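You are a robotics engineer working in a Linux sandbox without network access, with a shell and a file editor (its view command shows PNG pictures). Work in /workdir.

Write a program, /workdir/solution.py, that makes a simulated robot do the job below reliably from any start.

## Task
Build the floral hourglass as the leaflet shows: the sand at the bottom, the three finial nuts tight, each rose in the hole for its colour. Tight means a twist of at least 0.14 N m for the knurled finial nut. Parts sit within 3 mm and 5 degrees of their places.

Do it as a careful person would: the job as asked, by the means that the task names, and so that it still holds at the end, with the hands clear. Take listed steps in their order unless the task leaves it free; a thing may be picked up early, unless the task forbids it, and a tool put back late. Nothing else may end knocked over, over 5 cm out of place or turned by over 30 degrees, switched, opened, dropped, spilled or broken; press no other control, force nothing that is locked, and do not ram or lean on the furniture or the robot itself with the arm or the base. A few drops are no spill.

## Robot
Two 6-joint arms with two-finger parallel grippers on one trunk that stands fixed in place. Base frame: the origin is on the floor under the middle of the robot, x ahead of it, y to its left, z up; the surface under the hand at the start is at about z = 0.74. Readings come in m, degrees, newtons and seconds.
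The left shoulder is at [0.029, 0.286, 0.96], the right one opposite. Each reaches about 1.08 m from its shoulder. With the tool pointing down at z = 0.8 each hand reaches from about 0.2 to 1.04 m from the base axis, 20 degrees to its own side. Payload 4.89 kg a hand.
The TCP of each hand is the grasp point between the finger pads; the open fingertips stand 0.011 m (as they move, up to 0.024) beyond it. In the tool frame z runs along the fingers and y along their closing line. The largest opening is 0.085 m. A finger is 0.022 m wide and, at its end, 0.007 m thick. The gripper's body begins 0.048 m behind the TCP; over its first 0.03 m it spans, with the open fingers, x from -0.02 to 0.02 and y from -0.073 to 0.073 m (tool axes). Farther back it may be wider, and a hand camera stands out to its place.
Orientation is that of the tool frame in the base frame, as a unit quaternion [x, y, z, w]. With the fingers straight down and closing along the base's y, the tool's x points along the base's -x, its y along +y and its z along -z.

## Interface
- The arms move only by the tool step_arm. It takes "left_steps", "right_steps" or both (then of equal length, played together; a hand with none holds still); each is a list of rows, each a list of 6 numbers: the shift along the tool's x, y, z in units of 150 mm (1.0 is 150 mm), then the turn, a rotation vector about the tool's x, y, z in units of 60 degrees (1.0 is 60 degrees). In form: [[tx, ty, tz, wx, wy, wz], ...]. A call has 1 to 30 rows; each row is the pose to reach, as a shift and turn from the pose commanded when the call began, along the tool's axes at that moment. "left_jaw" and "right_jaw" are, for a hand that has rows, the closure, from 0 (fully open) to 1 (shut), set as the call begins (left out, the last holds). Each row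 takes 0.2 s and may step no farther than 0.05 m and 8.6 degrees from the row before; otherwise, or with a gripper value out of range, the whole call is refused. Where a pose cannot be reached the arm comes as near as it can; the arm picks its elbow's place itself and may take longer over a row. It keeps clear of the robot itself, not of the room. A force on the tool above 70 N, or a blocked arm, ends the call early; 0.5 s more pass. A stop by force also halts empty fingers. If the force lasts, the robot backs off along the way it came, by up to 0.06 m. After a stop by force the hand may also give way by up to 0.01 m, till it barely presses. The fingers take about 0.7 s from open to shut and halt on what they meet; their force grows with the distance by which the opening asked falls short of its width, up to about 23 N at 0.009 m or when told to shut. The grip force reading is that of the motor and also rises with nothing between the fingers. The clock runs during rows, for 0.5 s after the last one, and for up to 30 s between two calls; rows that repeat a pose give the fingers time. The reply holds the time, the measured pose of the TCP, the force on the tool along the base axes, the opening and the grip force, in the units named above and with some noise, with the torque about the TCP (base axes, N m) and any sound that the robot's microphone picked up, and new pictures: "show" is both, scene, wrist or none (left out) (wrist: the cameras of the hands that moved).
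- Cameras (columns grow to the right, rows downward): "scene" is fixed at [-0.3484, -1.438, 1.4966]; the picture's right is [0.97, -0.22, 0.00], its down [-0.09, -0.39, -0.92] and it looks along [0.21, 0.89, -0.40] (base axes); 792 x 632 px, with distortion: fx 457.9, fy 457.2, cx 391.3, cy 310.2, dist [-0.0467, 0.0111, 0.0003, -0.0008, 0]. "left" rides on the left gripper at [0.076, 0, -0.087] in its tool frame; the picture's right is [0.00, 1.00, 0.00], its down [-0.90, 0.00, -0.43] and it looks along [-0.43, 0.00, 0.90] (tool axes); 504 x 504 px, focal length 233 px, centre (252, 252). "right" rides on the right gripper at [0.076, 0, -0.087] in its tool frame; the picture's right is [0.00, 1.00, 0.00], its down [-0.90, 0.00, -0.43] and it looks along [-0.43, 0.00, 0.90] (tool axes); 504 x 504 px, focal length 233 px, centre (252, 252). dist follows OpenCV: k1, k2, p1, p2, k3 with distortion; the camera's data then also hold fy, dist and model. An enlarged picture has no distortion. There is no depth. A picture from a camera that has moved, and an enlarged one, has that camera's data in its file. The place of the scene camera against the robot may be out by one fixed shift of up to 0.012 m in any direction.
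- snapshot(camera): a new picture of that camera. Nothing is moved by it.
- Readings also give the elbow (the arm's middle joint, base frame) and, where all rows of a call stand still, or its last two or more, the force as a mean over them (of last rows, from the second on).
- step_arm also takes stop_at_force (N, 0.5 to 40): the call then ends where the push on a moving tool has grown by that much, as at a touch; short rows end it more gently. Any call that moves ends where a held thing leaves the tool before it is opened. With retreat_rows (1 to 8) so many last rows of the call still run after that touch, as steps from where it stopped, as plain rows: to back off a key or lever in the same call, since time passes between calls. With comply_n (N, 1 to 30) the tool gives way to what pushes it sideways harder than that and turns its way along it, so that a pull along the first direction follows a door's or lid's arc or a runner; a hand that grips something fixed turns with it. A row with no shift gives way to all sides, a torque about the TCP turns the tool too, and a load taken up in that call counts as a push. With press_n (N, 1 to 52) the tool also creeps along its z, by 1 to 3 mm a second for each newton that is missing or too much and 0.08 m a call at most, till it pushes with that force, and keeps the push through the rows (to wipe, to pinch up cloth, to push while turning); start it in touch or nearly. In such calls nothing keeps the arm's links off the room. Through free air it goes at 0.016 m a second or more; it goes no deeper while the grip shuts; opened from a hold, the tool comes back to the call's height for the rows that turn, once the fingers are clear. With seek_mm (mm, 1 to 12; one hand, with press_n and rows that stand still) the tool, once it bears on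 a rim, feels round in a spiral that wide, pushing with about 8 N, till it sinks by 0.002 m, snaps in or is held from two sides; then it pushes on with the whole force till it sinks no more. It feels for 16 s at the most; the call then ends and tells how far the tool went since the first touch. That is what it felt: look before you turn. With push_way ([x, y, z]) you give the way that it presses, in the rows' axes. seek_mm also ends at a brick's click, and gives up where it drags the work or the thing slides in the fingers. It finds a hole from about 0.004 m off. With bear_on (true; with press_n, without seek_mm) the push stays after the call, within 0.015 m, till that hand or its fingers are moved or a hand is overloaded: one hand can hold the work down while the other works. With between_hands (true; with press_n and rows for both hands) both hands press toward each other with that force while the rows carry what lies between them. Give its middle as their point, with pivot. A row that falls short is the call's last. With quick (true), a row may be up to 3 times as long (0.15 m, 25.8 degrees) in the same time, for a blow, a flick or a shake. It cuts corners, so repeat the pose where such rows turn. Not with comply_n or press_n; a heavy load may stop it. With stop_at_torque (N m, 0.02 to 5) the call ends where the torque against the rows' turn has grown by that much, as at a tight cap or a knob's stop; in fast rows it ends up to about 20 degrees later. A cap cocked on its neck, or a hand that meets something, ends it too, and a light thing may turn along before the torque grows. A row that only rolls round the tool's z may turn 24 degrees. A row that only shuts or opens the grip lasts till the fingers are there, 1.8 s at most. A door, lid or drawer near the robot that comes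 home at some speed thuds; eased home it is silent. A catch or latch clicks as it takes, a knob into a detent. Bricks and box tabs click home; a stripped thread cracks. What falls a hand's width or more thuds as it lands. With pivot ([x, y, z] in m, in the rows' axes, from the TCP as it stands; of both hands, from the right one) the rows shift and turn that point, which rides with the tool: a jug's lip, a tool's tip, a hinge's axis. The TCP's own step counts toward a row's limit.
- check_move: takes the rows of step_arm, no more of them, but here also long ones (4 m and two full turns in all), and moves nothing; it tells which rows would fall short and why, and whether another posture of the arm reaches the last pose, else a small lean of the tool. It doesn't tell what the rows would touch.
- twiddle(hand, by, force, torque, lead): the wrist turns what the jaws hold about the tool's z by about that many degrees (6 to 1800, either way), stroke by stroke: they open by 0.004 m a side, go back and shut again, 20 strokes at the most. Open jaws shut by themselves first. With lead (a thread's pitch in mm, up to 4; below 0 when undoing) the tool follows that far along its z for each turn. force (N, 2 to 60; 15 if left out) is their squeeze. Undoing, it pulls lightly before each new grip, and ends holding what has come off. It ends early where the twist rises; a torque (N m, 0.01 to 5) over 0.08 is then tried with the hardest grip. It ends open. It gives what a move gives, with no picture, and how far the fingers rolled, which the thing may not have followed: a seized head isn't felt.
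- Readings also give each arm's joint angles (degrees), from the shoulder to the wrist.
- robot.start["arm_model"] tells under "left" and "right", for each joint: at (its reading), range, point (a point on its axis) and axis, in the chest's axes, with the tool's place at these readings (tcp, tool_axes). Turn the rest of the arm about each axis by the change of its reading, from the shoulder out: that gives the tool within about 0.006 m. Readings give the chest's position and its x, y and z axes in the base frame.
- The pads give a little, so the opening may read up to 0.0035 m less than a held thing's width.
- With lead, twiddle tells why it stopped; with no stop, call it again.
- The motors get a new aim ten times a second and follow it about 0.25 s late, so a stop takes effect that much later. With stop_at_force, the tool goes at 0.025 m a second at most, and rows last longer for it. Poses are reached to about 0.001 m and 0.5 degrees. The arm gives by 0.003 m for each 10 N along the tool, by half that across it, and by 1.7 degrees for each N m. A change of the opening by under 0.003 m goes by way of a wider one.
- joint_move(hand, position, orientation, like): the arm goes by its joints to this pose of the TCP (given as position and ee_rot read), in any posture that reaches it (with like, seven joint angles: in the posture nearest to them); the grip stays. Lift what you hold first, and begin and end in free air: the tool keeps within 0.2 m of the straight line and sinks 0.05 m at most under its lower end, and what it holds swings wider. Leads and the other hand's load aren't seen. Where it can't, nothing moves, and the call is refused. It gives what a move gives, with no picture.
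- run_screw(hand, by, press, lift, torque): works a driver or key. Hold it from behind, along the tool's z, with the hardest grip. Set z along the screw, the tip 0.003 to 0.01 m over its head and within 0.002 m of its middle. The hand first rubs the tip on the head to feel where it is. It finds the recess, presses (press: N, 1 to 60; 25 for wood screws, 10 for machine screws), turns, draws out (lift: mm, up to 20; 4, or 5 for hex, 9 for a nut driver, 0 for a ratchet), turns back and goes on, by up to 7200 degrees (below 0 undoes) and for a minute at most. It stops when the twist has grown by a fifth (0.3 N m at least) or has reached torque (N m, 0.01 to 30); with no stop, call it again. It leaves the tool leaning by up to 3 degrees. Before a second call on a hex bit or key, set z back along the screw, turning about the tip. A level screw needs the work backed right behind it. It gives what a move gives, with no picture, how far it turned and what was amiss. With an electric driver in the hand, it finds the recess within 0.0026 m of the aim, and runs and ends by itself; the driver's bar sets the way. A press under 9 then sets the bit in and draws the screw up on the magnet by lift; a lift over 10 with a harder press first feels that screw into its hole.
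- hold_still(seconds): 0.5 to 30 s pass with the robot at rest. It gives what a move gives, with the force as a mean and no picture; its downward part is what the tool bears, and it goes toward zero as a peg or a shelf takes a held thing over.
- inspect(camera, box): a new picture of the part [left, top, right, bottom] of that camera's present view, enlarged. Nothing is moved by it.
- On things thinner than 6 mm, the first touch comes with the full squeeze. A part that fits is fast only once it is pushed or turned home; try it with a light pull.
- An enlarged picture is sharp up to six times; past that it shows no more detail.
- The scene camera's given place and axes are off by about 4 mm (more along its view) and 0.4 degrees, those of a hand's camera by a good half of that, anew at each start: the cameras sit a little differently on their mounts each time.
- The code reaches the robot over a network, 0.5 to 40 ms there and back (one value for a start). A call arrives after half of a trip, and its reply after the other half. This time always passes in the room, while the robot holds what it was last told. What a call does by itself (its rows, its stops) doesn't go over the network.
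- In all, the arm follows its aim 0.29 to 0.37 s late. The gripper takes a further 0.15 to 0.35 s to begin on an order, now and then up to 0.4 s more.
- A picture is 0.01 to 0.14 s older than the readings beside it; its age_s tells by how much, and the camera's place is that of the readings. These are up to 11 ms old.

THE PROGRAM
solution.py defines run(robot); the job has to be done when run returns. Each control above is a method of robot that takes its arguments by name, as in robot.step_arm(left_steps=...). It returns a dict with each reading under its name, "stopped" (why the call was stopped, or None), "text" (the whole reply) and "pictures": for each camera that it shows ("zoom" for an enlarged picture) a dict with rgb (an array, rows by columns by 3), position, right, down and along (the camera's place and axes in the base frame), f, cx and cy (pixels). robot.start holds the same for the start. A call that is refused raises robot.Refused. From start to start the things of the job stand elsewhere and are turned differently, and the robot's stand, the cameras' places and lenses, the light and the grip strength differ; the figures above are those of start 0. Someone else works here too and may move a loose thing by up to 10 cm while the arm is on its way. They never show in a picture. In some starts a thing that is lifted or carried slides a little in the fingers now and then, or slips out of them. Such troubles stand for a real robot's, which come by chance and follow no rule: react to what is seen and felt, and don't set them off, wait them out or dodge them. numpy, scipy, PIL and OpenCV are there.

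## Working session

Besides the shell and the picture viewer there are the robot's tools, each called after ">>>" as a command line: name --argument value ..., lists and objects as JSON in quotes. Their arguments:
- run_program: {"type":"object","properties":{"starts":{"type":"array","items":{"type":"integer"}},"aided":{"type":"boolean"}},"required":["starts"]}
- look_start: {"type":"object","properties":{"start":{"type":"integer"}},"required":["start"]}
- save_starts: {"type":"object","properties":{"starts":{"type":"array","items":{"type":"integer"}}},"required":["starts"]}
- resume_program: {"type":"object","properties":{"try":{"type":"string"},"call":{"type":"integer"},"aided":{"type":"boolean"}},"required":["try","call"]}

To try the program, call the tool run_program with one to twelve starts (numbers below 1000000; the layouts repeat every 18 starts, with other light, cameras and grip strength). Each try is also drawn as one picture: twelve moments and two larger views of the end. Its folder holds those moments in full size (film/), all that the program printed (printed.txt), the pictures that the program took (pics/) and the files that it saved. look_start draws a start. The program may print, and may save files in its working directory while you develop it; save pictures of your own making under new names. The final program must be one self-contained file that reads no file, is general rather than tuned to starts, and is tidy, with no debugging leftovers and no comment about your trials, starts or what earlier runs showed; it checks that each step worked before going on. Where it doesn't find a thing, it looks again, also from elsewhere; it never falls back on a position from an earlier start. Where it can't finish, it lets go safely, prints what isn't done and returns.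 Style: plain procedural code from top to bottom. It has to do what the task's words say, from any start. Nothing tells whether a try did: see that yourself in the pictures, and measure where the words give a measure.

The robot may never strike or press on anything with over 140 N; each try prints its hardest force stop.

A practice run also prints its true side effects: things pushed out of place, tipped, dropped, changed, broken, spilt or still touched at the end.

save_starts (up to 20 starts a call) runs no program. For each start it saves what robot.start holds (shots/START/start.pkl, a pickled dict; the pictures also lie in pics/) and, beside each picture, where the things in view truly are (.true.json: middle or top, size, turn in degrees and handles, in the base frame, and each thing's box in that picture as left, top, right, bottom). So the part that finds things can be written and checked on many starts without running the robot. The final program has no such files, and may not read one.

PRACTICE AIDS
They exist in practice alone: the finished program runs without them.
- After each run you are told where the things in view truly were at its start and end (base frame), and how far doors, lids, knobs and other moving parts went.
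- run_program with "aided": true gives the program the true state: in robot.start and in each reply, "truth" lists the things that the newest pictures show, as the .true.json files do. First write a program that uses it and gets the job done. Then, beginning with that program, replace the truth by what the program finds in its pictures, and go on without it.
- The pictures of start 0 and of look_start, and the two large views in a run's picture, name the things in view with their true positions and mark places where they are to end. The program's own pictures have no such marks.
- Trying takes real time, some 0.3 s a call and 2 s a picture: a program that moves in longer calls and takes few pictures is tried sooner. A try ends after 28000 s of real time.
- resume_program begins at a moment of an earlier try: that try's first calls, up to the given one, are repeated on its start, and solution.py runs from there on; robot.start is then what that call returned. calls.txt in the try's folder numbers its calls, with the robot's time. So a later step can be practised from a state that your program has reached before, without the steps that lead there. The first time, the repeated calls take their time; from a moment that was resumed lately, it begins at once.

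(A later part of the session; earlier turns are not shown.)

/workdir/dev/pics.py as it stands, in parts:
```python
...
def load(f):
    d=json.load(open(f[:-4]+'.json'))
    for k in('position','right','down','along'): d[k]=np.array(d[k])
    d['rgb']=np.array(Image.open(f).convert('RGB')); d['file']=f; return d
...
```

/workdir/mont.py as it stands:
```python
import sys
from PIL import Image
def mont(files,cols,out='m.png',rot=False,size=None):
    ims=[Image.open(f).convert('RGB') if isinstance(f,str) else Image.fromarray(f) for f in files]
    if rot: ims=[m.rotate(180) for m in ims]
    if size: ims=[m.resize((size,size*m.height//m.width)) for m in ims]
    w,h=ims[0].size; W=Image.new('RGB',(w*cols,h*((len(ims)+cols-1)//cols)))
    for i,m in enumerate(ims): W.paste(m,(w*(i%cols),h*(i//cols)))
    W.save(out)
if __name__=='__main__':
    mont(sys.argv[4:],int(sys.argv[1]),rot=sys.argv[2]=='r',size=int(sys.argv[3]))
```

>>> run_program --starts '[18,19,20,21,22,27]' --aided true

```text
start 18: the program ran to its end; ended at 64 s after 55 calls; force stops 0; side effects: none; picture: runs/007_start18/film.png
truly, at the start (base frame, m): sand glass middle [0.853, 0.035, 0.786], turned 133.0 degrees; brass top cup middle [0.733, -0.25, 0.764], turned -90.0 degrees; fluted pillar sleeve middle [0.526, 0.169, 0.771], turned 177.0 degrees; fluted pillar sleeve middle [0.505, 0.27, 0.771], turned -62.0 degrees; large pearl bead middle [0.477, 0.045, 0.748], turned 52.0 degrees; fluted pillar sleeve middle [0.478, 0.162, 0.762], turned -20.0 degrees; fluted pillar sleeve middle [0.669, 0.141, 0.771], turned -13.0 degrees; large pearl bead middle [0.615, 0.392, 0.748], turned 71.0 degrees; fluted pillar sleeve middle [0.833, 0.118, 0.762], turned -72.0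 degrees; fluted pillar sleeve middle [0.506, 0.402, 0.762], turned -80.0 degrees; large pearl bead middle [0.477, 0.11, 0.748], turned -132.0 degrees; marble top plate middle [0.718, 0.265, 0.775], turned -90.0 degrees; pink silk rose head middle [0.658, -0.393, 0.76], turned 40.0 degrees; cream silk rose head middle [0.768, -0.142, 0.761], turned -123.0 degrees; pink silk rose head middle [0.587, -0.462, 0.757], turned -178.0 degrees; cream silk rose head middle [0.801, -0.419, 0.756], turned -70.0 degrees
truly, at the end (base frame, m): sand glass middle [0.853, 0.035, 0.786], turned 133.0 degrees; brass top cup middle [0.733, -0.25, 0.764], turned -90.0 degrees; fluted pillar sleeve middle [0.526, 0.169, 0.771], turned 177.0 degrees; fluted pillar sleeve middle [0.505, 0.27, 0.771], turned -62.0 degrees; large pearl bead middle [0.477, 0.045, 0.748], turned 52.0 degrees; fluted pillar sleeve middle [0.478, 0.162, 0.762], turned -20.0 degrees; fluted pillar sleeve middle [0.669, 0.141, 0.771], turned -13.0 degrees; large pearl bead middle [0.615, 0.392, 0.748], turned 71.0 degrees; fluted pillar sleeve middle [0.833, 0.118, 0.762], turned -72.0 degrees; fluted pillar sleeve middle [0.506, 0.402, 0.762], turned -80.0 degrees; large pearl bead middle [0.477, 0.11, 0.748], turned -132.0 degrees; marble top plate middle [0.718, 0.265, 0.775], turned -90.0 degrees; pink silk rose head middle [0.658, -0.393, 0.76], turned 40.0 degrees; cream silk rose head middle [0.768, -0.142, 0.761], turned -123.0 degrees; pink silk rose head middle [0.587, -0.462, 0.757], turned -178.0 degrees; cream silk rose head middle [0.801, -0.419, 0.756], turned -70.0 degrees
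[ 600.6 -199.9  950.3] err [0.2 0.1 0.3] [-0.11 -0.23  0.11] F [0.2, 0.8, -1.2] gap 0.0854 0.1 None []
[0.0002, 0, 0] t 47.8 p [ 600.7 -199.9  950.4] err [0.1 0.1 0.4] [-0.11 -0.23  0.11] F [-0.1, -0.2, -0.5] gap 0.0854 0.1 None []
[0.0002, 0, 0] t 48.8 p [ 600.7 -199.9  950.4] err [-0.1  0.1  0.4] [-0.11 -0.23  0.11] F [-1.1, 0.6, 0.4] gap 0.0854 0.0 None []
[0.0002, 0, 0] t 49.7 p [ 600.7 -199.9  950.4] err [-0.3  0.1  0.4] [-0.11 -0.23  0.11] F [0.3, 0.4, -0.8] gap 0.0854 0.0 None []
[0.0002, 0, 0] t 50.6 p [ 600.7 -199.9  950.4] err [-0.5  0.1  0.4] [-0.11 -0.23  0.11] F [-0.5, 0.5, -0.3] gap 0.0854 0.1 None []
[0.0002, 0, 0] t 51.5 p [ 600.7 -199.9  950.4] err [-0.7  0.1  0.4] [-0.11 -0.23  0.11] F [0.0, -0.3, 0.2] gap 0.0854 0.0 None []
[0.0002, 0, 0] t 52.5 p [ 601.5 -199.2  950.2] err [-0.1  0.8  0.2] [-0.11 -0.23  0.11] F [0.1, -0.3, -0.1] gap 0.0854 0.1 None []
[0.0002, 0, 0] t 53.4 p [ 601.7 -200.   949.5] err [-0.1  0.  -0.5] [-0.11 -0.23  0.11] F [-0.5, 0.2, -0.6] gap 0.0854 0.0 None []
[0.0002, 0, 0] t 54.3 p [ 602.2 -200.1  949.4] err [ 0.2 -0.1 -0.6] [-0.11 -0.23  0.11] F [0.3, -0.1, -0.1] gap 0.0854 0.1 None []
[-0.0002, 0, 0] t 55.2 p [ 602.1 -200.   949.5] err [ 0.3  0.  -0.5] [-0.11 -0.23  0.11] F [0.1, 0.0, 0.8] gap 0.0854 0.0 None []
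[-0.0002, 0, 0] t 56.2 p [ 602.1 -200.   949.5] err [ 0.5  0.  -0.5] [-0.11 -0.23  0.11] F [0.3, 0.4, -0.2] gap 0.0854 0.0 None []
[-0.0002, 0, 0] t 57.1 p [ 602.1 -200.   949.5] err [ 0.7  0.  -0.5] [-0.11 -0.23  0.11] F [-0.3, -0.1, 0.3] gap 0.0854 0.1 None []
[-0.0002, 0, 0] t 58.0 p [ 601.4 -199.8  949.7] err [ 0.2  0.2 -0.3] [-0.11 -0.23  0.11] F [-0.4, 0.2, 0.6] gap 0.0854 0.1 None []
[-0.0002, 0, 0] t 59.0 p [ 601.5 -199.9  949.6] err [ 0.5  0.1 -0.4] [-0.11 -0.23  0.11] F [-0.1, -0.3, 0.3] gap 0.0854 0.2 None []
[-0.0002, 0, 0] t 59.9 p [ 601.5 -199.9  949.6] err [ 0.7  0.1 -0.4] [-0.11 -0.23  0.11] F [-1.0, 0.5, 0.0] gap 0.0854 0.1 None []
[-0.0002, 0, 0] t 60.8 p [ 600.3 -199.6  949.5] err [-0.3  0.4 -0.5] [-0.11 -0.23  0.11] F [-0.4, 0.1, 0.2] gap 0.0854 0.1 None []
[-0.0002, 0, 0] t 61.8 p [ 600.3 -199.6  949.4] err [-0.1  0.4 -0.6] [-0.11 -0.23  0.11] F [-0.1, -1.1, -0.3] gap 0.0854 0.1 None []
[-0.0002, 0, 0] t 62.7 p [ 600.3 -199.6  949.4] err [ 0.1  0.4 -0.6] [-0.11 -0.23  0.11] F [0.6, -0.3, 0.7] gap 0.0854 0.0 None []
[-0.0002, 0, 0] t 63.6 p [ 600.3 -199.6  949.4] err [ 0.3  0.4 -0.6] [-0.11 -0.23  0.11] F [0.5, -0.6, -0.1] gap 0.0854 0.0 None []
T1 1797955473.4419794 81.01273846626282

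start 19: the program ran to its end; ended at 64 s after 55 calls; force stops 0; side effects: none; picture: runs/007_start19/film.png
truly, at the start (base frame, m): sand glass middle [0.844, 0.14, 0.791], turned -91.0 degrees; brass top cup middle [0.733, -0.25, 0.764], turned -90.0 degrees; fluted pillar sleeve middle [0.479, 0.34, 0.762], turned 13.0 degrees; fluted pillar sleeve middle [0.644, 0.168, 0.771], turned 84.0 degrees; large pearl bead middle [0.512, 0.101, 0.757], turned 75.0 degrees; fluted pillar sleeve middle [0.468, 0.248, 0.762], turned -63.0 degrees; fluted pillar sleeve middle [0.583, 0.062, 0.771], turned -152.0 degrees; large pearl bead middle [0.467, 0.049, 0.748], turned 33.0 degrees; fluted pillar sleeve middle [0.573, 0.153, 0.771], turned -45.0 degrees; fluted pillar sleeve middle [0.462, 0.185, 0.762], turned 52.0 degrees; large pearl bead middle [0.484, -0.005, 0.748], turned -6.0 degrees; marble top plate middle [0.718, 0.265, 0.775], turned -90.0 degrees; pink silk rose head middle [0.749, -0.418, 0.773], turned 46.0 degrees; cream silk rose head middle [0.624, -0.373, 0.76], turned 95.0 degrees; pink silk rose head middle [0.548, -0.435, 0.76], turned -36.0 degrees; cream silk rose head middle [0.708, -0.479, 0.752], turned -84.0 degrees
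truly, at the end (base frame, m): sand glass middle [0.844, 0.14, 0.791], turned -91.0 degrees; brass top cup middle [0.733, -0.25, 0.764], turned -90.0 degrees; fluted pillar sleeve middle [0.479, 0.34, 0.762], turned 13.0 degrees; fluted pillar sleeve middle [0.644, 0.168, 0.771], turned 84.0 degrees; large pearl bead middle [0.512, 0.101, 0.757], turned 75.0 degrees; fluted pillar sleeve middle [0.468, 0.248, 0.762], turned -63.0 degrees; fluted pillar sleeve middle [0.583, 0.062, 0.771], turned -152.0 degrees; large pearl bead middle [0.467, 0.049, 0.748], turned 33.0 degrees; fluted pillar sleeve middle [0.573, 0.153, 0.771], turned -45.0 degrees; fluted pillar sleeve middle [0.462, 0.185, 0.762], turned 52.0 degrees; large pearl bead middle [0.484, -0.005, 0.748], turned -6.0 degrees; marble top plate middle [0.718, 0.265, 0.775], turned -90.0 degrees; pink silk rose head middle [0.749, -0.418, 0.773], turned 46.0 degrees; cream silk rose head middle [0.624, -0.373, 0.76], turned 95.0 degrees; pink silk rose head middle [0.548, -0.435, 0.76], turned -36.0 degrees; cream silk rose head middle [0.708, -0.479, 0.752], turned -84.0 degrees
11 -0.23] F [0.7, -0.3, 0.1] gap 0.085 0.0 None [('stops so far', 1)]
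[0.0002, 0, 0] t 50.2 p [ 599.5 -199.3  950.5] err [-1.5  0.7  0.5] [ 0.   -0.11 -0.23] F [0.1, -0.4, -0.1] gap 0.085 0.1 None [('stops so far', 1)]
[0.0002, 0, 0] t 51.1 p [ 599.5 -199.4  950.5] err [-1.7  0.6  0.5] [ 0.   -0.11 -0.23] F [0.3, -0.6, -0.1] gap 0.085 0.0 None [('stops so far', 1)]
[0.0002, 0, 0] t 52.0 p [ 600.7 -198.4  950.5] err [-0.7  1.6  0.5] [ 0.   -0.11 -0.23] F [-0.3, -0.5, 0.3] gap 0.085 0.1 None [('stops so far', 1)]
[0.0002, 0, 0] t 53.0 p [ 600.7 -198.4  950.5] err [-0.9  1.6  0.5] [ 0.   -0.11 -0.23] F [0.2, 0.3, -1.1] gap 0.085 0.0 None [('stops so far', 1)]
[0.0002, 0, 0] t 53.9 p [ 600.7 -198.4  950.5] err [-1.1  1.6  0.5] [ 0.   -0.11 -0.23] F [-0.1, 0.4, 0.4] gap 0.085 0.0 None [('stops so far', 1)]
[0.0002, 0, 0] t 54.8 p [ 600.7 -198.4  950.5] err [-1.3  1.6  0.5] [ 0.   -0.11 -0.23] F [0.4, -0.5, -0.2] gap 0.085 0.0 None [('stops so far', 1)]
[-0.0002, 0, 0] t 55.7 p [ 600.7 -198.4  950.5] err [-1.1  1.6  0.5] [ 0.   -0.11 -0.23] F [-0.1, -0.2, -1.5] gap 0.085 0.0 None [('stops so far', 1)]
[-0.0002, 0, 0] t 56.6 p [ 600.7 -198.4  950.5] err [-0.9  1.6  0.5] [ 0.   -0.11 -0.23] F [-0.6, -0.3, -1.4] gap 0.085 0.0 None [('stops so far', 1)]
[-0.0002, 0, 0] t 57.5 p [ 600.7 -198.4  950.5] err [-0.7  1.6  0.5] [ 0.   -0.11 -0.23] F [0.6, -0.4, -0.4] gap 0.085 0.1 None [('stops so far', 1)]
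[-0.0002, 0, 0] t 58.4 p [ 600.8 -198.4  950.5] err [-0.4  1.6  0.5] [ 0.   -0.11 -0.23] F [-1.3, -0.3, 0.5] gap 0.085 0.1 None [('stops so far', 1)]
[-0.0002, 0, 0] t 59.3 p [ 600.7 -198.4  950.5] err [-0.3  1.6  0.5] [ 0.   -0.11 -0.23] F [-0.3, -0.4, -0.2] gap 0.085 0.0 None [('stops so far', 1)]
[-0.0002, 0, 0] t 60.2 p [ 600.8 -198.4  950.5] err [0.  1.6 0.5] [ 0.   -0.11 -0.23] F [0.3, -0.4, -0.4] gap 0.085 0.0 None [('stops so far', 1)]
[-0.0002, 0, 0] t 61.1 p [ 599.6 -198.4  950.5] err [-1.   1.6  0.5] [ 0.   -0.11 -0.23] F [0.2, -0.2, -0.6] gap 0.085 0.1 None [('stops so far', 1)]
[-0.0002, 0, 0] t 62.0 p [ 599.6 -198.4  950.4] err [-0.8  1.6  0.4] [ 0.   -0.11 -0.23] F [-0.5, 0.0, -0.5] gap 0.085 0.0 None [('stops so far', 1)]
[-0.0002, 0, 0] t 63.0 p [ 599.6 -198.4  950.4] err [-0.6  1.6  0.4] [ 0.   -0.11 -0.23] F [-0.4, 0.5, 0.8] gap 0.085 0.1 None [('stops so far', 1)]
[-0.0002, 0, 0] t 63.9 p [ 599.5 -199.5  950.6] err [-0.5  0.5  0.6] [ 0.   -0.11 -0.23] F [0.4, -0.1, 0.6] gap 0.085 0.1 None [('stops so far', 1)]
T1 1797955444.8697717 89.10418820381165

start 20: the program ran to its end; ended at 65 s after 55 calls; force stops 0; side effects: none; picture: runs/007_start20/film.png
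truly, at the start (base frame, m): sand glass middle [0.851, 0.033, 0.794], turned -155.0 degrees; brass top cup middle [0.733, -0.25, 0.764], turned -90.0 degrees; fluted pillar sleeve middle [0.7, 0.382, 0.762], turned -149.0 degrees; fluted pillar sleeve middle [0.643, 0.122, 0.771], turned -110.0 degrees; large pearl bead middle [0.462, 0.237, 0.748], turned -27.0 degrees; fluted pillar sleeve middle [0.539, 0.011, 0.771], turned -77.0 degrees; fluted pillar sleeve middle [0.626, 0.386, 0.762], turned -20.0 degrees; large pearl bead middle [0.485, 0.322, 0.748], turned 65.0 degrees; fluted pillar sleeve middle [0.483, 0.192, 0.762], turned 60.0 degrees; fluted pillar sleeve middle [0.712, 0.156, 0.771], turned -134.0 degrees; large pearl bead middle [0.547, -0.034, 0.757], turned 151.0 degrees; marble top plate middle [0.718, 0.265, 0.775], turned -90.0 degrees; pink silk rose head middle [0.742, -0.346, 0.76], turned -35.0 degrees; cream silk rose head middle [0.489, -0.087, 0.751], turned -102.0 degrees; pink silk rose head middle [0.465, -0.342, 0.75], turned -40.0 degrees; cream silk rose head middle [0.642, -0.471, 0.756], turned -134.0 degrees
truly, at the end (base frame, m): sand glass middle [0.851, 0.033, 0.794], turned -155.0 degrees; brass top cup middle [0.733, -0.25, 0.764], turned -90.0 degrees; fluted pillar sleeve middle [0.7, 0.382, 0.762], turned -149.0 degrees; fluted pillar sleeve middle [0.643, 0.122, 0.771], turned -110.0 degrees; large pearl bead middle [0.462, 0.237, 0.748], turned -27.0 degrees; fluted pillar sleeve middle [0.539, 0.011, 0.771], turned -77.0 degrees; fluted pillar sleeve middle [0.626, 0.386, 0.762], turned -20.0 degrees; large pearl bead middle [0.485, 0.322, 0.748], turned 65.0 degrees; fluted pillar sleeve middle [0.483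, 0.192, 0.762], turned 60.0 degrees; fluted pillar sleeve middle [0.712, 0.156, 0.771], turned -134.0 degrees; large pearl bead middle [0.547, -0.034, 0.757], turned 151.0 degrees; marble top plate middle [0.718, 0.265, 0.775], turned -90.0 degrees; pink silk rose head middle [0.742, -0.346, 0.76], turned -35.0 degrees; cream silk rose head middle [0.489, -0.087, 0.751], turned -102.0 degrees; pink silk rose head middle [0.465, -0.342, 0.75], turned -40.0 degrees; cream silk rose head middle [0.642, -0.471, 0.756], turned -134.0 degrees
.23] F [-0.1, -0.2, -0.1] gap 0.0849 0.1 None [('stops so far', 1)]
[0.0002, 0, 0] t 51.2 p [ 599.3 -197.9  952.2] err [-1.7  2.1  2.2] [ 0.    0.11 -0.23] F [0.3, 0.8, 0.8] gap 0.0849 0.0 None [('stops so far', 1)]
[0.0002, 0, 0] t 52.1 p [ 599.3 -197.9  952.2] err [-1.9  2.1  2.2] [ 0.    0.11 -0.23] F [0.6, 0.3, 0.6] gap 0.0849 0.0 None [('stops so far', 1)]
[0.0002, 0, 0] t 53.0 p [ 599.4 -197.3  952.3] err [-2.   2.7  2.3] [ 0.    0.23 -0.23] F [0.0, 0.3, 0.8] gap 0.0849 0.1 None [('stops so far', 1)]
[0.0002, 0, 0] t 53.9 p [ 599.4 -197.4  952.4] err [-2.2  2.6  2.4] [ 0.    0.11 -0.23] F [-0.4, 0.8, 0.2] gap 0.0849 0.0 None [('stops so far', 1)]
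[0.0002, 0, 0] t 54.8 p [ 599.4 -197.4  952.4] err [-2.4  2.6  2.4] [ 0.    0.11 -0.23] F [0.6, 0.0, -0.4] gap 0.0849 0.2 None [('stops so far', 1)]
[0.0002, 0, 0] t 55.7 p [ 600.4 -197.7  952.5] err [-1.6  2.3  2.5] [ 0.    0.23 -0.23] F [0.0, 0.5, 0.1] gap 0.0849 0.1 None [('stops so far', 1)]
[-0.0002, 0, 0] t 56.6 p [ 600.4 -197.7  952.5] err [-1.4  2.3  2.5] [ 0.    0.11 -0.23] F [0.7, -0.7, 0.0] gap 0.0849 0.0 None [('stops so far', 1)]
[-0.0002, 0, 0] t 57.5 p [ 599.6 -197.3  953.3] err [-2.   2.7  3.3] [ 0.    0.11 -0.23] F [-1.9, -0.3, -1.0] gap 0.0849 0.1 None [('stops so far', 1)]
[-0.0002, 0, 0] t 58.5 p [ 599.8 -197.3  953.1] err [-1.6  2.7  3.1] [ 0.    0.11 -0.23] F [0.5, -0.8, -0.2] gap 0.0849 0.1 None [('stops so far', 1)]
[-0.0002, 0, 0] t 59.4 p [ 599.8 -197.3  953.1] err [-1.4  2.7  3.1] [ 0.    0.11 -0.23] F [0.1, -0.7, 0.5] gap 0.0849 0.1 None [('stops so far', 1)]
[-0.0002, 0, 0] t 60.3 p [ 598.9 -197.   953.1] err [-2.1  3.   3.1] [ 0.    0.11 -0.23] F [0.6, -0.4, -0.4] gap 0.0849 0.2 None [('stops so far', 1)]
[-0.0002, 0, 0] t 61.2 p [ 598.9 -197.   953. ] err [-1.9  3.   3. ] [ 0.    0.11 -0.23] F [0.9, 0.1, 0.1] gap 0.0849 0.1 None [('stops so far', 1)]
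[-0.0002, 0, 0] t 62.1 p [ 598.9 -197.   953. ] err [-1.7  3.   3. ] [ 0.    0.11 -0.23] F [0.2, 0.5, -0.3] gap 0.0849 0.1 None [('stops so far', 1)]
[-0.0002, 0, 0] t 63.0 p [ 598.9 -197.   953. ] err [-1.5  3.   3. ] [ 0.    0.11 -0.23] F [0.5, 0.2, -0.3] gap 0.0849 0.1 None [('stops so far', 1)]
[-0.0002, 0, 0] t 63.9 p [ 598.9 -197.   953. ] err [-1.3  3.   3. ] [ 0.    0.11 -0.23] F [-0.6, 1.0, 0.6] gap 0.0849 0.0 None [('stops so far', 1)]
[-0.0002, 0, 0] t 64.8 p [ 598.9 -197.   953. ] err [-1.1  3.   3. ] [ 0.    0.11 -0.23] F [1.1, 0.3, 0.4] gap 0.0849 0.0 None [('stops so far', 1)]
T1 1797955474.7747633 83.58530068397522

start 21: the program ran to its end; ended at 58 s after 55 calls; force stops 0; side effects: none; picture: runs/007_start21/film.png
truly, at the start (base frame, m): sand glass middle [0.58, 0.147, 0.801], turned -172.0 degrees; brass top cup middle [0.533, -0.25, 0.764], turned -90.0 degrees; fluted pillar sleeve middle [0.332, 0.225, 0.771], turned 25.0 degrees; large pearl bead middle [0.581, 0.057, 0.757], turned -152.0 degrees; fluted pillar sleeve middle [0.285, 0.302, 0.762], turned 60.0 degrees; fluted pillar sleeve middle [0.36, 0.353, 0.771], turned 159.0 degrees; fluted pillar sleeve middle [0.439, 0.442, 0.762], turned 158.0 degrees; fluted pillar sleeve middle [0.368, -0.009, 0.771], turned -114.0 degrees; large pearl bead middle [0.329, -0.291, 0.757], turned -3.0 degrees; marble top plate middle [0.518, 0.265, 0.775], turned -90.0 degrees; pink silk rose head middle [0.379, -0.049, 0.76], turned -178.0 degrees; cream silk rose head middle [0.404, -0.275, 0.761], turned -73.0 degrees; pink silk rose head middle [0.573, -0.332, 0.76], turned 91.0 degrees; cream silk rose head middle [0.505, -0.512, 0.752], turned 15.0 degrees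; orange silk rose head middle [0.415, -0.469, 0.756], turned 4.0 degrees; knurled finial nut middle [0.348, -0.12, 0.76], turned -90.0 degrees
truly, at the end (base frame, m): sand glass middle [0.58, 0.147, 0.801], turned -172.0 degrees; brass top cup middle [0.533, -0.25, 0.764], turned -90.0 degrees; large pearl bead middle [0.581, 0.057, 0.757], turned -152.0 degrees; fluted pillar sleeve middle [0.285, 0.302, 0.762], turned 60.0 degrees; fluted pillar sleeve middle [0.36, 0.353, 0.771], turned 159.0 degrees; large pearl bead middle [0.279, -0.13, 0.748], turned -75.0 degrees; fluted pillar sleeve middle [0.439, 0.442, 0.762], turned 158.0 degrees; fluted pillar sleeve middle [0.368, -0.009, 0.771], turned -114.0 degrees; large pearl bead middle [0.329, -0.291, 0.757], turned -3.0 degrees; marble top plate middle [0.518, 0.265, 0.775], turned -90.0 degrees; pink silk rose head middle [0.379, -0.049, 0.76], turned -178.0 degrees; cream silk rose head middle [0.404, -0.275, 0.761], turned -73.0 degrees; pink silk rose head middle [0.573, -0.332, 0.76], turned 91.0 degrees; cream silk rose head middle [0.505, -0.512, 0.752], turned 15.0 degrees; orange silk rose head middle [0.415, -0.469, 0.756], turned 4.0 degrees; knurled finial nut middle [0.348, -0.12, 0.76], turned -90.0 degrees
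 0, 0] t 43.5 p [ 600.  -200.7  950.1] err [-0.4 -0.7  0.1] [-0.11  0.23 -0.11] F [0.1, 0.6, 0.8] gap 0.0851 0.0 None []
[0.0002, 0, 0] t 44.3 p [ 600.  -200.6  950.2] err [-0.6 -0.6  0.2] [-0.11  0.11 -0.11] F [-0.7, -0.5, 0.0] gap 0.0851 0.1 None []
[0.0002, 0, 0] t 45.2 p [ 601.3 -199.8  950.2] err [0.5 0.2 0.2] [-0.11  0.23 -0.11] F [0.5, 0.4, 0.2] gap 0.0851 0.1 None []
[0.0002, 0, 0] t 46.0 p [ 601.3 -199.8  950.3] err [0.3 0.2 0.3] [-0.11  0.11 -0.11] F [0.3, 0.2, -0.2] gap 0.0851 0.0 None []
[0.0002, 0, 0] t 46.8 p [ 601.3 -199.8  950.3] err [0.1 0.2 0.3] [-0.11  0.11 -0.11] F [-0.3, 0.3, -0.4] gap 0.0851 0.1 None []
[0.0002, 0, 0] t 47.7 p [ 601.2 -199.6  949.4] err [-0.2  0.4 -0.6] [-0.11  0.23 -0.11] F [-0.4, -0.9, 0.0] gap 0.0851 0.1 None []
[0.0002, 0, 0] t 48.5 p [ 601.2 -199.6  949.3] err [-0.4  0.4 -0.7] [-0.11  0.23 -0.11] F [-0.5, -0.1, -0.2] gap 0.0851 0.1 None []
[0.0002, 0, 0] t 49.3 p [ 602.2 -200.1  950.1] err [ 0.4 -0.1  0.1] [-0.11  0.11 -0.11] F [0.1, 0.3, 0.1] gap 0.0851 0.0 None []
[0.0002, 0, 0] t 50.2 p [ 602.2 -200.1  950.1] err [ 0.2 -0.1  0.1] [-0.11  0.11 -0.11] F [0.6, -0.4, 0.8] gap 0.0851 0.1 None []
[-0.0002, 0, 0] t 51.0 p [ 602.2 -200.1  950.1] err [ 0.4 -0.1  0.1] [-0.11  0.11 -0.11] F [-0.5, -0.2, 0.3] gap 0.0851 0.0 None []
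[-0.0002, 0, 0] t 51.8 p [ 602.2 -200.1  950.1] err [ 0.6 -0.1  0.1] [-0.11  0.11 -0.11] F [-0.8, 0.6, 0.5] gap 0.0851 0.0 None []
[-0.0002, 0, 0] t 52.7 p [ 601.1 -199.9  950.1] err [-0.3  0.1  0.1] [-0.11  0.11 -0.11] F [0.1, -0.2, -0.6] gap 0.0851 0.0 None []
[-0.0002, 0, 0] t 53.5 p [ 601.1 -200.   950.1] err [-0.1  0.   0.1] [-0.11  0.11 -0.11] F [-0.4, 0.4, -0.1] gap 0.0851 0.2 None []
[-0.0002, 0, 0] t 54.3 p [ 601.1 -200.   950.1] err [0.1 0.  0.1] [-0.11  0.11 -0.11] F [-0.3, -0.4, -0.3] gap 0.0851 0.1 None []
[-0.0002, 0, 0] t 55.2 p [ 601.  -200.8  950.2] err [ 0.2 -0.8  0.2] [-0.11  0.11 -0.11] F [-0.8, 0.7, 0.6] gap 0.0851 0.0 None []
[-0.0002, 0, 0] t 56.0 p [ 601.  -199.8  950.1] err [0.4 0.2 0.1] [-0.11  0.23 -0.11] F [-0.5, -0.3, 0.3] gap 0.0851 0.1 None []
[-0.0002, 0, 0] t 56.8 p [ 601.  -199.8  950.1] err [0.6 0.2 0.1] [-0.11  0.23 -0.11] F [-0.2, -0.3, -0.3] gap 0.0851 0.1 None []
[-0.0002, 0, 0] t 57.7 p [ 600.  -199.7  950.2] err [-0.2  0.3  0.2] [-0.11  0.11 -0.11] F [0.5, 0.5, 0.2] gap 0.0851 0.1 None []
[-0.0002, 0, 0] t 58.5 p [ 600.  -199.7  950.2] err [0.  0.3 0.2] [-0.11  0.11 -0.11] F [-0.4, 0.8, 0.0] gap 0.0851 0.1 None []
T1 1797955439.1258976 83.59356498718262

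start 22: the program ran to its end; ended at 63 s after 55 calls; force stops 0; side effects: none; picture: runs/007_start22/film.png
truly, at the start (base frame, m): sand glass middle [0.617, 0.154, 0.801], turned -179.0 degrees; brass top cup middle [0.733, -0.25, 0.764], turned -90.0 degrees; fluted pillar sleeve middle [0.574, 0.283, 0.771], turned -56.0 degrees; fluted pillar sleeve middle [0.588, 0.027, 0.771], turned 100.0 degrees; large pearl bead middle [0.835, 0.312, 0.748], turned -95.0 degrees; fluted pillar sleeve middle [0.474, 0.116, 0.746], turned 100.0 degrees; fluted pillar sleeve middle [0.81, 0.01, 0.762], turned 107.0 degrees; large pearl bead middle [0.677, 0.179, 0.757], turned 139.0 degrees; fluted pillar sleeve middle [0.584, 0.093, 0.771], turned 165.0 degrees; fluted pillar sleeve middle [0.55, 0.048, 0.771], turned 67.0 degrees; large pearl bead middle [0.515, -0.264, 0.757], turned 42.0 degrees; marble top plate middle [0.718, 0.265, 0.775], turned -90.0 degrees; pink silk rose head middle [0.51, -0.47, 0.752], turned -84.0 degrees; cream silk rose head middle [0.801, -0.151, 0.756], turned -54.0 degrees; pink silk rose head middle [0.725, -0.4, 0.76], turned -57.0 degrees; cream silk rose head middle [0.801, -0.365, 0.756], turned -39.0 degrees
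truly, at the end (base frame, m): sand glass middle [0.617, 0.154, 0.801], turned -179.0 degrees; brass top cup middle [0.733, -0.25, 0.764], turned -90.0 degrees; fluted pillar sleeve middle [0.574, 0.283, 0.771], turned -56.0 degrees; fluted pillar sleeve middle [0.588, 0.027, 0.771], turned 100.0 degrees; large pearl bead middle [0.835, 0.312, 0.748], turned -95.0 degrees; fluted pillar sleeve middle [0.474, 0.116, 0.746], turned 100.0 degrees; fluted pillar sleeve middle [0.81, 0.01, 0.762], turned 107.0 degrees; large pearl bead middle [0.677, 0.179, 0.757], turned 139.0 degrees; fluted pillar sleeve middle [0.584, 0.093, 0.771], turned 165.0 degrees; fluted pillar sleeve middle [0.55, 0.048, 0.771], turned 67.0 degrees; large pearl bead middle [0.515, -0.264, 0.757], turned 42.0 degrees; marble top plate middle [0.718, 0.265, 0.775], turned -90.0 degrees; pink silk rose head middle [0.51, -0.47, 0.752], turned -84.0 degrees; cream silk rose head middle [0.801, -0.151, 0.756], turned -54.0 degrees; pink silk rose head middle [0.725, -0.4, 0.76], turned -57.0 degrees; cream silk rose head middle [0.801, -0.365, 0.756], turned -39.0 degrees
] [0.   0.   0.23] F [1.5, -0.5, -0.4] gap 0.085 0.2 None []
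[0.0002, 0, 0] t 46.3 p [ 600.3 -199.1  949.4] err [-0.1  0.9 -0.6] [0.   0.   0.23] F [0.6, 0.2, 0.9] gap 0.085 0.0 None []
[0.0002, 0, 0] t 47.2 p [ 601.3 -199.   949.5] err [ 0.7  1.  -0.5] [0.   0.   0.23] F [0.0, 0.5, 0.3] gap 0.085 0.0 None []
[0.0002, 0, 0] t 48.1 p [ 601.5 -200.1  950.3] err [ 0.7 -0.1  0.3] [0.   0.   0.23] F [-0.3, -0.3, -0.2] gap 0.085 0.0 None []
[0.0002, 0, 0] t 49.0 p [ 601.5 -199.8  950. ] err [0.5 0.2 0. ] [0.   0.   0.23] F [-0.1, -0.1, 0.3] gap 0.085 0.0 None []
[0.0002, 0, 0] t 50.0 p [ 601.5 -199.8  950. ] err [0.3 0.2 0. ] [0.   0.   0.23] F [-0.1, -0.2, -0.5] gap 0.085 0.1 None []
[0.0002, 0, 0] t 50.9 p [ 601.5 -198.8  950. ] err [0.1 1.2 0. ] [0.   0.   0.23] F [-0.1, 0.4, -0.4] gap 0.085 0.1 None []
[0.0002, 0, 0] t 51.8 p [ 602.2 -199.7  949.1] err [ 0.6  0.3 -0.9] [0.   0.   0.11] F [0.1, -0.5, -1.2] gap 0.085 0.1 None []
[0.0002, 0, 0] t 52.7 p [ 602.1 -199.6  949.2] err [ 0.3  0.4 -0.8] [0.   0.   0.23] F [-0.4, 0.0, -0.2] gap 0.085 0.1 None []
[0.0002, 0, 0] t 53.7 p [ 602.1 -199.6  949.1] err [ 0.1  0.4 -0.9] [0.   0.   0.23] F [0.1, -0.8, 0.0] gap 0.085 0.1 None []
[-0.0002, 0, 0] t 54.6 p [ 602.1 -199.6  949.1] err [ 0.3  0.4 -0.9] [0.   0.   0.23] F [0.0, -0.2, 0.0] gap 0.085 0.0 None []
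[-0.0002, 0, 0] t 55.5 p [ 602.1 -199.6  949.1] err [ 0.5  0.4 -0.9] [0.   0.   0.23] F [1.3, 0.5, -0.5] gap 0.085 0.0 None []
[-0.0002, 0, 0] t 56.4 p [ 602.1 -199.6  949.1] err [ 0.7  0.4 -0.9] [0.   0.   0.23] F [0.2, 0.3, -0.8] gap 0.085 0.0 None []
[-0.0002, 0, 0] t 57.4 p [ 602.1 -199.6  949.1] err [ 0.9  0.4 -0.9] [0.   0.   0.23] F [-0.5, 0.4, -0.6] gap 0.085 0.2 None []
[-0.0002, 0, 0] t 58.3 p [ 601.3 -200.3  949.3] err [ 0.3 -0.3 -0.7] [0.   0.   0.11] F [-0.2, -0.5, 0.3] gap 0.085 0.1 None []
[-0.0002, 0, 0] t 59.2 p [ 601.3 -200.2  949.2] err [ 0.5 -0.2 -0.8] [0.   0.   0.23] F [0.1, 0.4, 0.1] gap 0.085 0.1 None []
[-0.0002, 0, 0] t 60.1 p [ 601.3 -200.2  949.3] err [ 0.7 -0.2 -0.7] [0.   0.   0.23] F [0.3, 1.4, -0.4] gap 0.085 0.1 None []
[-0.0002, 0, 0] t 61.0 p [ 601.3 -200.2  949.3] err [ 0.9 -0.2 -0.7] [0.   0.   0.23] F [-0.6, 0.0, 0.1] gap 0.085 0.1 None []
[-0.0002, 0, 0] t 62.0 p [ 601.3 -200.2  949.3] err [ 1.1 -0.2 -0.7] [0.   0.   0.23] F [0.6, 0.1, -0.1] gap 0.085 0.1 None []
[-0.0002, 0, 0] t 62.9 p [ 600.  -199.8  950.3] err [0.  0.2 0.3] [0.   0.   0.23] F [-0.4, 0.1, 0.3] gap 0.085 0.0 None []
T1 1797955446.6409967 91.09181022644043

start 27: the program ran to its end; ended at 60 s after 55 calls; force stops 0; side effects: none; picture: runs/007_start27/film.png
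truly, at the start (base frame, m): sand glass middle [0.953, 0.09, 0.786], turned -53.0 degrees; brass top cup middle [0.833, -0.25, 0.764], turned -90.0 degrees; fluted pillar sleeve middle [0.603, 0.296, 0.771], turned -15.0 degrees; fluted pillar sleeve middle [0.625, 0.014, 0.771], turned 69.0 degrees; large pearl bead middle [0.712, 0.196, 0.757], turned -8.0 degrees; fluted pillar sleeve middle [0.684, 0.09, 0.771], turned -63.0 degrees; fluted pillar sleeve middle [0.628, 0.331, 0.771], turned -163.0 degrees; large pearl bead middle [0.733, 0.345, 0.757], turned 142.0 degrees; fluted pillar sleeve middle [0.595, 0.383, 0.762], turned 3.0 degrees; fluted pillar sleeve middle [0.609, 0.167, 0.771], turned -43.0 degrees; large pearl bead middle [0.684, -0.028, 0.757], turned 69.0 degrees; marble top plate middle [0.818, 0.265, 0.775], turned -90.0 degrees; pink silk rose head middle [0.909, -0.115, 0.752], turned 52.0 degrees; cream silk rose head middle [0.602, -0.058, 0.761], turned 0.0 degrees; pink silk rose head middle [0.893, -0.38, 0.757], turned -63.0 degrees; cream silk rose head middle [0.803, -0.481, 0.752], turned -126.0 degrees
truly, at the end (base frame, m): sand glass middle [0.953, 0.09, 0.786], turned -53.0 degrees; brass top cup middle [0.833, -0.25, 0.764], turned -90.0 degrees; fluted pillar sleeve middle [0.603, 0.296, 0.771], turned -15.0 degrees; fluted pillar sleeve middle [0.625, 0.014, 0.771], turned 69.0 degrees; large pearl bead middle [0.712, 0.196, 0.757], turned -8.0 degrees; fluted pillar sleeve middle [0.684, 0.09, 0.771], turned -63.0 degrees; fluted pillar sleeve middle [0.628, 0.331, 0.771], turned -163.0 degrees; large pearl bead middle [0.733, 0.345, 0.757], turned 142.0 degrees; fluted pillar sleeve middle [0.595, 0.383, 0.762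], turned 3.0 degrees; fluted pillar sleeve middle [0.609, 0.167, 0.771], turned -43.0 degrees; large pearl bead middle [0.684, -0.028, 0.757], turned 69.0 degrees; marble top plate middle [0.818, 0.265, 0.775], turned -90.0 degrees; pink silk rose head middle [0.909, -0.115, 0.752], turned 52.0 degrees; cream silk rose head middle [0.602, -0.058, 0.761], turned 0.0 degrees; pink silk rose head middle [0.893, -0.38, 0.757], turned -63.0 degrees; cream silk rose head middle [0.803, -0.481, 0.752], turned -126.0 degrees
p [525.7 -93.1 949.3] err [-76.1 106.9  -0.7] [ 0.11 -0.57 -0.11] F [0.4, -0.3, 0.5] gap 0.0852 0.0 None [('the left forearm leant on something, up to 14 N', ''), ('stops so far', 1)]
[0.0002, 0, 0] t 51.0 p [525.7 -93.1 949.4] err [-76.3 106.9  -0.6] [ 0.11 -0.57 -0.11] F [0.7, 0.1, 0.7] gap 0.0852 0.1 None [('the left forearm leant on something, up to 14 N', ''), ('stops so far', 1)]
[-0.0002, 0, 0] t 51.9 p [525.  -92.3 949.6] err [-76.8 107.7  -0.4] [ 0.11 -0.57 -0.11] F [0.9, 0.8, 0.6] gap 0.0852 0.2 None [('the left forearm leant on something, up to 14 N', ''), ('stops so far', 1)]
[-0.0002, 0, 0] t 52.8 p [525.  -92.7 949.5] err [-76.6 107.3  -0.5] [ 0.11 -0.57 -0.11] F [0.0, 0.3, -0.2] gap 0.0852 0.2 None [('the left forearm leant on something, up to 14 N', ''), ('stops so far', 1)]
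[-0.0002, 0, 0] t 53.6 p [525.  -92.7 949.5] err [-76.4 107.3  -0.5] [ 0.11 -0.57 -0.11] F [0.5, 0.5, -0.3] gap 0.0852 0.1 None [('the left forearm leant on something, up to 14 N', ''), ('stops so far', 1)]
[-0.0002, 0, 0] t 54.5 p [524.3 -92.6 949.4] err [-76.9 107.4  -0.6] [ 0.11 -0.69 -0.11] F [-0.5, 0.3, 0.0] gap 0.0852 0.1 None [('the left forearm leant on something, up to 15 N', ''), ('stops so far', 1)]
[-0.0002, 0, 0] t 55.5 p [524.3 -92.6 949.4] err [-76.7 107.4  -0.6] [ 0.11 -0.57 -0.11] F [-0.1, -0.4, 0.2] gap 0.0852 0.0 None [('the left forearm leant on something, up to 14 N', ''), ('stops so far', 1)]
[-0.0002, 0, 0] t 56.3 p [524.3 -92.6 949.4] err [-76.5 107.4  -0.6] [ 0.11 -0.57 -0.11] F [-1.0, -0.5, 0.3] gap 0.0852 0.0 None [('the left forearm leant on something, up to 14 N', ''), ('stops so far', 1)]
[-0.0002, 0, 0] t 57.2 p [524.3 -92.6 949.4] err [-76.3 107.4  -0.6] [ 0.11 -0.57 -0.11] F [0.7, -0.2, 1.0] gap 0.0852 0.0 None [('the left forearm leant on something, up to 14 N', ''), ('stops so far', 1)]
[-0.0002, 0, 0] t 58.1 p [524.3 -92.6 949.4] err [-76.1 107.4  -0.6] [ 0.11 -0.57 -0.11] F [-0.4, 0.2, 0.0] gap 0.0852 0.1 None [('the left forearm leant on something, up to 14 N', ''), ('stops so far', 1)]
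[-0.0002, 0, 0] t 59.0 p [523.2 -92.8 949.1] err [-77.  107.2  -0.9] [ 0.11 -0.69 -0.11] F [-0.9, 0.4, 0.3] gap 0.0852 0.0 None [('the left forearm leant on something, up to 15 N', ''), ('stops so far', 1)]
[-0.0002, 0, 0] t 59.9 p [523.3 -92.8 949.1] err [-76.7 107.2  -0.9] [ 0.11 -0.57 -0.11] F [0.7, -0.4, 0.0] gap 0.0852 0.0 None [('the left forearm leant on something, up to 14 N', ''), ('stops so far', 1)]
T1 1797955443.4803538 89.62133121490479
```

```bash
cd /workdir; grep -H '^T[01]' runs/*/printed.txt; cut -c1-100 runs/*start18/printed.txt
```

```text
runs/007_start18/printed.txt:T0 1797955392.4292412
runs/007_start18/printed.txt:T1 1797955473.4419794 81.01273846626282
runs/007_start19/printed.txt:T0 1797955355.7655838
runs/007_start19/printed.txt:T1 1797955444.8697717 89.10418820381165
runs/007_start20/printed.txt:T0 1797955391.189463
runs/007_start20/printed.txt:T1 1797955474.7747633 83.58530068397522
runs/007_start21/printed.txt:T0 1797955355.532333
runs/007_start21/printed.txt:T1 1797955439.1258976 83.59356498718262
runs/007_start22/printed.txt:T0 1797955355.5491867
runs/007_start22/printed.txt:T1 1797955446.6409967 91.09181022644043
runs/007_start27/printed.txt:T0 1797955353.859023
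runs/007_start27/printed.txt:T1 1797955443.4803538 89.62133121490479
T0 1797955392.4292412
 t 4.1 p [ 677.6   79.8 1129.5] err [-0.4 -0.2 -0.5] [0. 0. 0.] F [-0.3, -0.1, -0.2] gap 0.0853 0.1 
 t 4.1 p [ 680.9 -421.6 1131. ] err [ 2.9 -1.6  1. ] [0. 0. 0.] F [-0.3, 0.6, -0.7] gap 0.0854 0.0 N
 t 6.5 p [ 676.5  340.1 1130.6] err [-1.5  0.1  0.6] [0. 0. 0.] F [1.1, -0.1, 0.3] gap 0.0853 0.0 No
 t 6.5 p [ 677.5 -179.8 1130.7] err [-0.5  0.2  0.7] [0. 0. 0.] F [0.3, -0.5, 0.5] gap 0.0854 0.2 No
 t 8.3 p [ 806.7  338.4 1129.5] err [-1.3 -1.6 -0.5] [0. 0. 0.] F [-0.2, 1.0, 0.6] gap 0.0853 0.0 No
 t 8.3 p [ 807.7 -180.3 1129.5] err [-0.3 -0.3 -0.5] [0. 0. 0.] F [0.4, 0.5, -0.1] gap 0.0854 0.0 No
 t 10.9 p [ 803.8   80.2 1129. ] err [-4.2  0.2 -1. ] [-0.11 -0.11  0.  ] F [0.7, -0.5, 0.4] gap 0.0
 t 10.9 p [ 806.9 -419.7 1128.8] err [-1.1  0.3 -1.2] [0. 0. 0.] F [-0.7, 0.2, 0.4] gap 0.0854 0.2 N
 t 15.2 p [ 745.9  -49.  1009.1] err [ 0.59  1.   -0.02] [-0.11  0.    0.01] F [-0.2, -0.2, 0.4] gap
 t 18.6 p [618.   53.3 988.1] err [-0.32 -0.07  0.54] [ 0.2  -0.24  0.23] F [0.9, -0.5, 0.8] gap 0.0
 t 22.4 p [ 673.3  -53.1 1018.1] err [-1.32 -1.15 -0.39] [ 0.09 -0.09  0.24] F [0.4, 0.0, -0.2] gap 
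 t 30.5 p [ 743.6  -49.4 1009.1] err [-1.71  0.6  -0.02] [-0.13  0.12 -0.22] F [0.3, 0.1, -0.3] gap 
 t 33.9 p [ 619.4 -153.7  988.2] err [ 1.08 -0.33  0.64] [ 0.04 -0.02 -0.06] F [0.0, 0.8, -0.4] gap 
 t 37.7 p [ 675.   -49.  1019.2] err [ 0.38 -0.95  0.71] [ 0.03 -0.12 -0.14] F [0.6, -0.1, 0.2] gap 
 t 42.2 p [ 598.7 -198.5  950.4] err [-1.3  1.5  0.4] [ 0.   -0.23  0.  ] F [-0.5, 0.2, 0.5] gap 0.0
[0, 0, 0] t 43.2 p [ 598.7 -198.4  950.3] err [-1.3  1.6  0.3] [-0.11 -0.23  0.11] F [-0.1, -0.2, -1
[0, 0, 0] t 44.1 p [ 598.7 -198.3  950.3] err [-1.3  1.7  0.3] [-0.11 -0.23  0.11] F [0.2, 1.0, -0.2
[0, 0, 0] t 45.0 p [ 598.7 -198.3  950.3] err [-1.3  1.7  0.3] [-0.11 -0.23  0.11] F [0.7, 0.4, 0.1]
[0.0002, 0, 0] t 46.0 p [ 599.6 -200.   950.4] err [-0.6  0.   0.4] [-0.11 -0.23  0.11] F [0.7, -0.8
[0.0002, 0, 0] t 46.9 p [ 600.6 -199.9  950.3] err [0.2 0.1 0.3] [-0.11 -0.23  0.11] F [0.2, 0.8, -1
[0.0002, 0, 0] t 47.8 p [ 600.7 -199.9  950.4] err [0.1 0.1 0.4] [-0.11 -0.23  0.11] F [-0.1, -0.2, 
[0.0002, 0, 0] t 48.8 p [ 600.7 -199.9  950.4] err [-0.1  0.1  0.4] [-0.11 -0.23  0.11] F [-1.1, 0.6
[0.0002, 0, 0] t 49.7 p [ 600.7 -199.9  950.4] err [-0.3  0.1  0.4] [-0.11 -0.23  0.11] F [0.3, 0.4,
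[0.0002, 0, 0] t 50.6 p [ 600.7 -199.9  950.4] err [-0.5  0.1  0.4] [-0.11 -0.23  0.11] F [-0.5, 0.5
[0.0002, 0, 0] t 51.5 p [ 600.7 -199.9  950.4] err [-0.7  0.1  0.4] [-0.11 -0.23  0.11] F [0.0, -0.3
[0.0002, 0, 0] t 52.5 p [ 601.5 -199.2  950.2] err [-0.1  0.8  0.2] [-0.11 -0.23  0.11] F [0.1, -0.3
[0.0002, 0, 0] t 53.4 p [ 601.7 -200.   949.5] err [-0.1  0.  -0.5] [-0.11 -0.23  0.11] F [-0.5, 0.2
[0.0002, 0, 0] t 54.3 p [ 602.2 -200.1  949.4] err [ 0.2 -0.1 -0.6] [-0.11 -0.23  0.11] F [0.3, -0.1
[-0.0002, 0, 0] t 55.2 p [ 602.1 -200.   949.5] err [ 0.3  0.  -0.5] [-0.11 -0.23  0.11] F [0.1, 0.0
[-0.0002, 0, 0] t 56.2 p [ 602.1 -200.   949.5] err [ 0.5  0.  -0.5] [-0.11 -0.23  0.11] F [0.3, 0.4
[-0.0002, 0, 0] t 57.1 p [ 602.1 -200.   949.5] err [ 0.7  0.  -0.5] [-0.11 -0.23  0.11] F [-0.3, -0
[-0.0002, 0, 0] t 58.0 p [ 601.4 -199.8  949.7] err [ 0.2  0.2 -0.3] [-0.11 -0.23  0.11] F [-0.4, 0.
[-0.0002, 0, 0] t 59.0 p [ 601.5 -199.9  949.6] err [ 0.5  0.1 -0.4] [-0.11 -0.23  0.11] F [-0.1, -0
[-0.0002, 0, 0] t 59.9 p [ 601.5 -199.9  949.6] err [ 0.7  0.1 -0.4] [-0.11 -0.23  0.11] F [-1.0, 0.
[-0.0002, 0, 0] t 60.8 p [ 600.3 -199.6  949.5] err [-0.3  0.4 -0.5] [-0.11 -0.23  0.11] F [-0.4, 0.
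[-0.0002, 0, 0] t 61.8 p [ 600.3 -199.6  949.4] err [-0.1  0.4 -0.6] [-0.11 -0.23  0.11] F [-0.1, -1
[-0.0002, 0, 0] t 62.7 p [ 600.3 -199.6  949.4] err [ 0.1  0.4 -0.6] [-0.11 -0.23  0.11] F [0.6, -0.
[-0.0002, 0, 0] t 63.6 p [ 600.3 -199.6  949.4] err [ 0.3  0.4 -0.6] [-0.11 -0.23  0.11] F [0.5, -0.
T1 1797955473.4419794 81.01273846626282
```

```bash
cd /workdir; grep -H -B1 -A1 'STOP' runs/007*/printed.txt | cut -c1-420; python3 - <<'E'
import pickle,numpy as np
from mont import mont
ims=[]
for s in (18,19,20,21,22,27):
    D=pickle.load(open(f'runs/007_start{s}/data.pkl','rb'))
    if s in(19,27):
        for r in D['reads'][5:]: print(r['left_joint angles'],r['right_joint angles'])
    if s in (18,20): ims+=[D['survey'][i][1]['rgb'] for i in (4,6,5,7,2,0,3,1)]
mont(ims,4,rot=True,size=480)
E
```

```text
runs/007_start19/printed.txt- t 22.3 p [ 673.   -41.3 1016.6] err [-1.62 10.65 -1.89] [-0.04 -0.13 -0.11] F [0.4, -0.4, 0.4] gap 0.0855 0.1 None []
runs/007_start19/printed.txt:STOP stopped in row 19 (left hand): the arm was blocked (forearm on something outside); the commanded pose is now the measured one
runs/007_start19/printed.txt- t 31.3 p [ 743.4  -47.6 1009.1] err [-1.91  2.4  -0.02] [ 0.11  0.12 -0.12] F [0.3, 0.7, -0.3] gap 0.085 0.0 None [('stops so far', 1)]
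--
runs/007_start20/printed.txt- t 23.4 p [ 673.4  -40.  1016. ] err [-1.22 11.95 -2.49] [-0.18 -0.41  0.14] F [-0.3, -0.1, 0.5] gap 0.0853 0.0 None []
runs/007_start20/printed.txt:STOP stopped in row 19 (left hand): the arm was blocked (forearm on something outside); the commanded pose is now the measured one
runs/007_start20/printed.txt- t 32.3 p [ 744.4  -47.  1013.1] err [-0.91  3.    3.98] [ 0.11 -0.11 -0.12] F [-0.2, 0.1, -0.8] gap 0.0849 0.0 None [('stops so far', 1)]
--
runs/007_start27/printed.txt- t 21.1 p [ 728.8  121.5 1017.2] err [-45.82 173.45  -1.29] [-0.07 -0.38  0.13] F [-0.1, 0.1, 0.3] gap 0.085 0.1 None []
runs/007_start27/printed.txt:STOP stopped in row 14 (left hand): the arm was blocked (forearm on something outside); the commanded pose is now the measured one
runs/007_start27/printed.txt- t 27.6 p [ 766.7   57.9 1011.9] err [-78.61 107.9    2.78] [ 0.22 -0.8  -0.13] F [-0.6, 0.0, 0.5] gap 0.0852 0.1 None [('the left forearm leant on something, up to 17 N', ''), ('stops so far', 1)]
[23.8, 53.5, 0.0, 30.2, 79.1, 87.7, 23.8] [-19.3, -2.5, 0.0, 98.7, 96.2, 90.0, -19.3]
[10.2, 15.9, 0.0, 113.0, 157.6, 60.9, -42.2] [-19.3, -2.5, 0.0, 98.7, 96.2, 90.0, -19.3]
[24.4, 41.2, 0.0, 50.9, 86.8, 82.3, -126.1] [-19.3, -2.5, 0.0, 98.7, 96.2, 90.0, -19.3]
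[-18.5, -2.6, 0.0, 99.7, 97.5, 89.1, -21.3] [18.1, 44.1, 0.0, 46.7, 85.6, 88.2, 18.1]
[-18.5, -2.6, 0.0, 99.7, 97.5, 89.1, -21.3] [0.1, 10.6, 0.0, 117.3, 150.6, 56.6, -52.9]
[-18.5, -2.6, 0.0, 99.7, 97.5, 89.1, -21.3] [18.1, 34.0, 0.0, 62.3, 89.8, 82.7, -132.2]
[11.9, 48.1, 0.0, 39.8, 82.9, 89.0, 11.9] [-5.7, -10.7, 0.0, 106.3, 95.8, 89.9, -5.7]
[-7.9, 14.8, 0.0, 111.1, 143.7, 53.9, -61.9] [-5.7, -10.6, 0.0, 106.3, 95.8, 89.9, -5.7]
[11.4, 36.5, 0.0, 58.4, 88.1, 83.7, -138.8] [-5.7, -10.7, 0.0, 106.3, 95.8, 89.9, -5.7]
[-17.5, 4.6, 0.0, 96.0, 98.5, 85.3, -76.1] [24.4, 66.4, 0.0, 4.2, 66.4, 87.9, 24.5]
[-17.5, 4.6, 0.0, 96.0, 98.5, 85.3, -76.1] [11.8, 19.3, 0.0, 107.8, 156.7, 61.6, -40.6]
[-17.5, 4.6, 0.0, 96.0, 98.5, 85.3, -76.1] [24.9, 46.4, 0.0, 41.3, 82.9, 82.3, -125.5]
```

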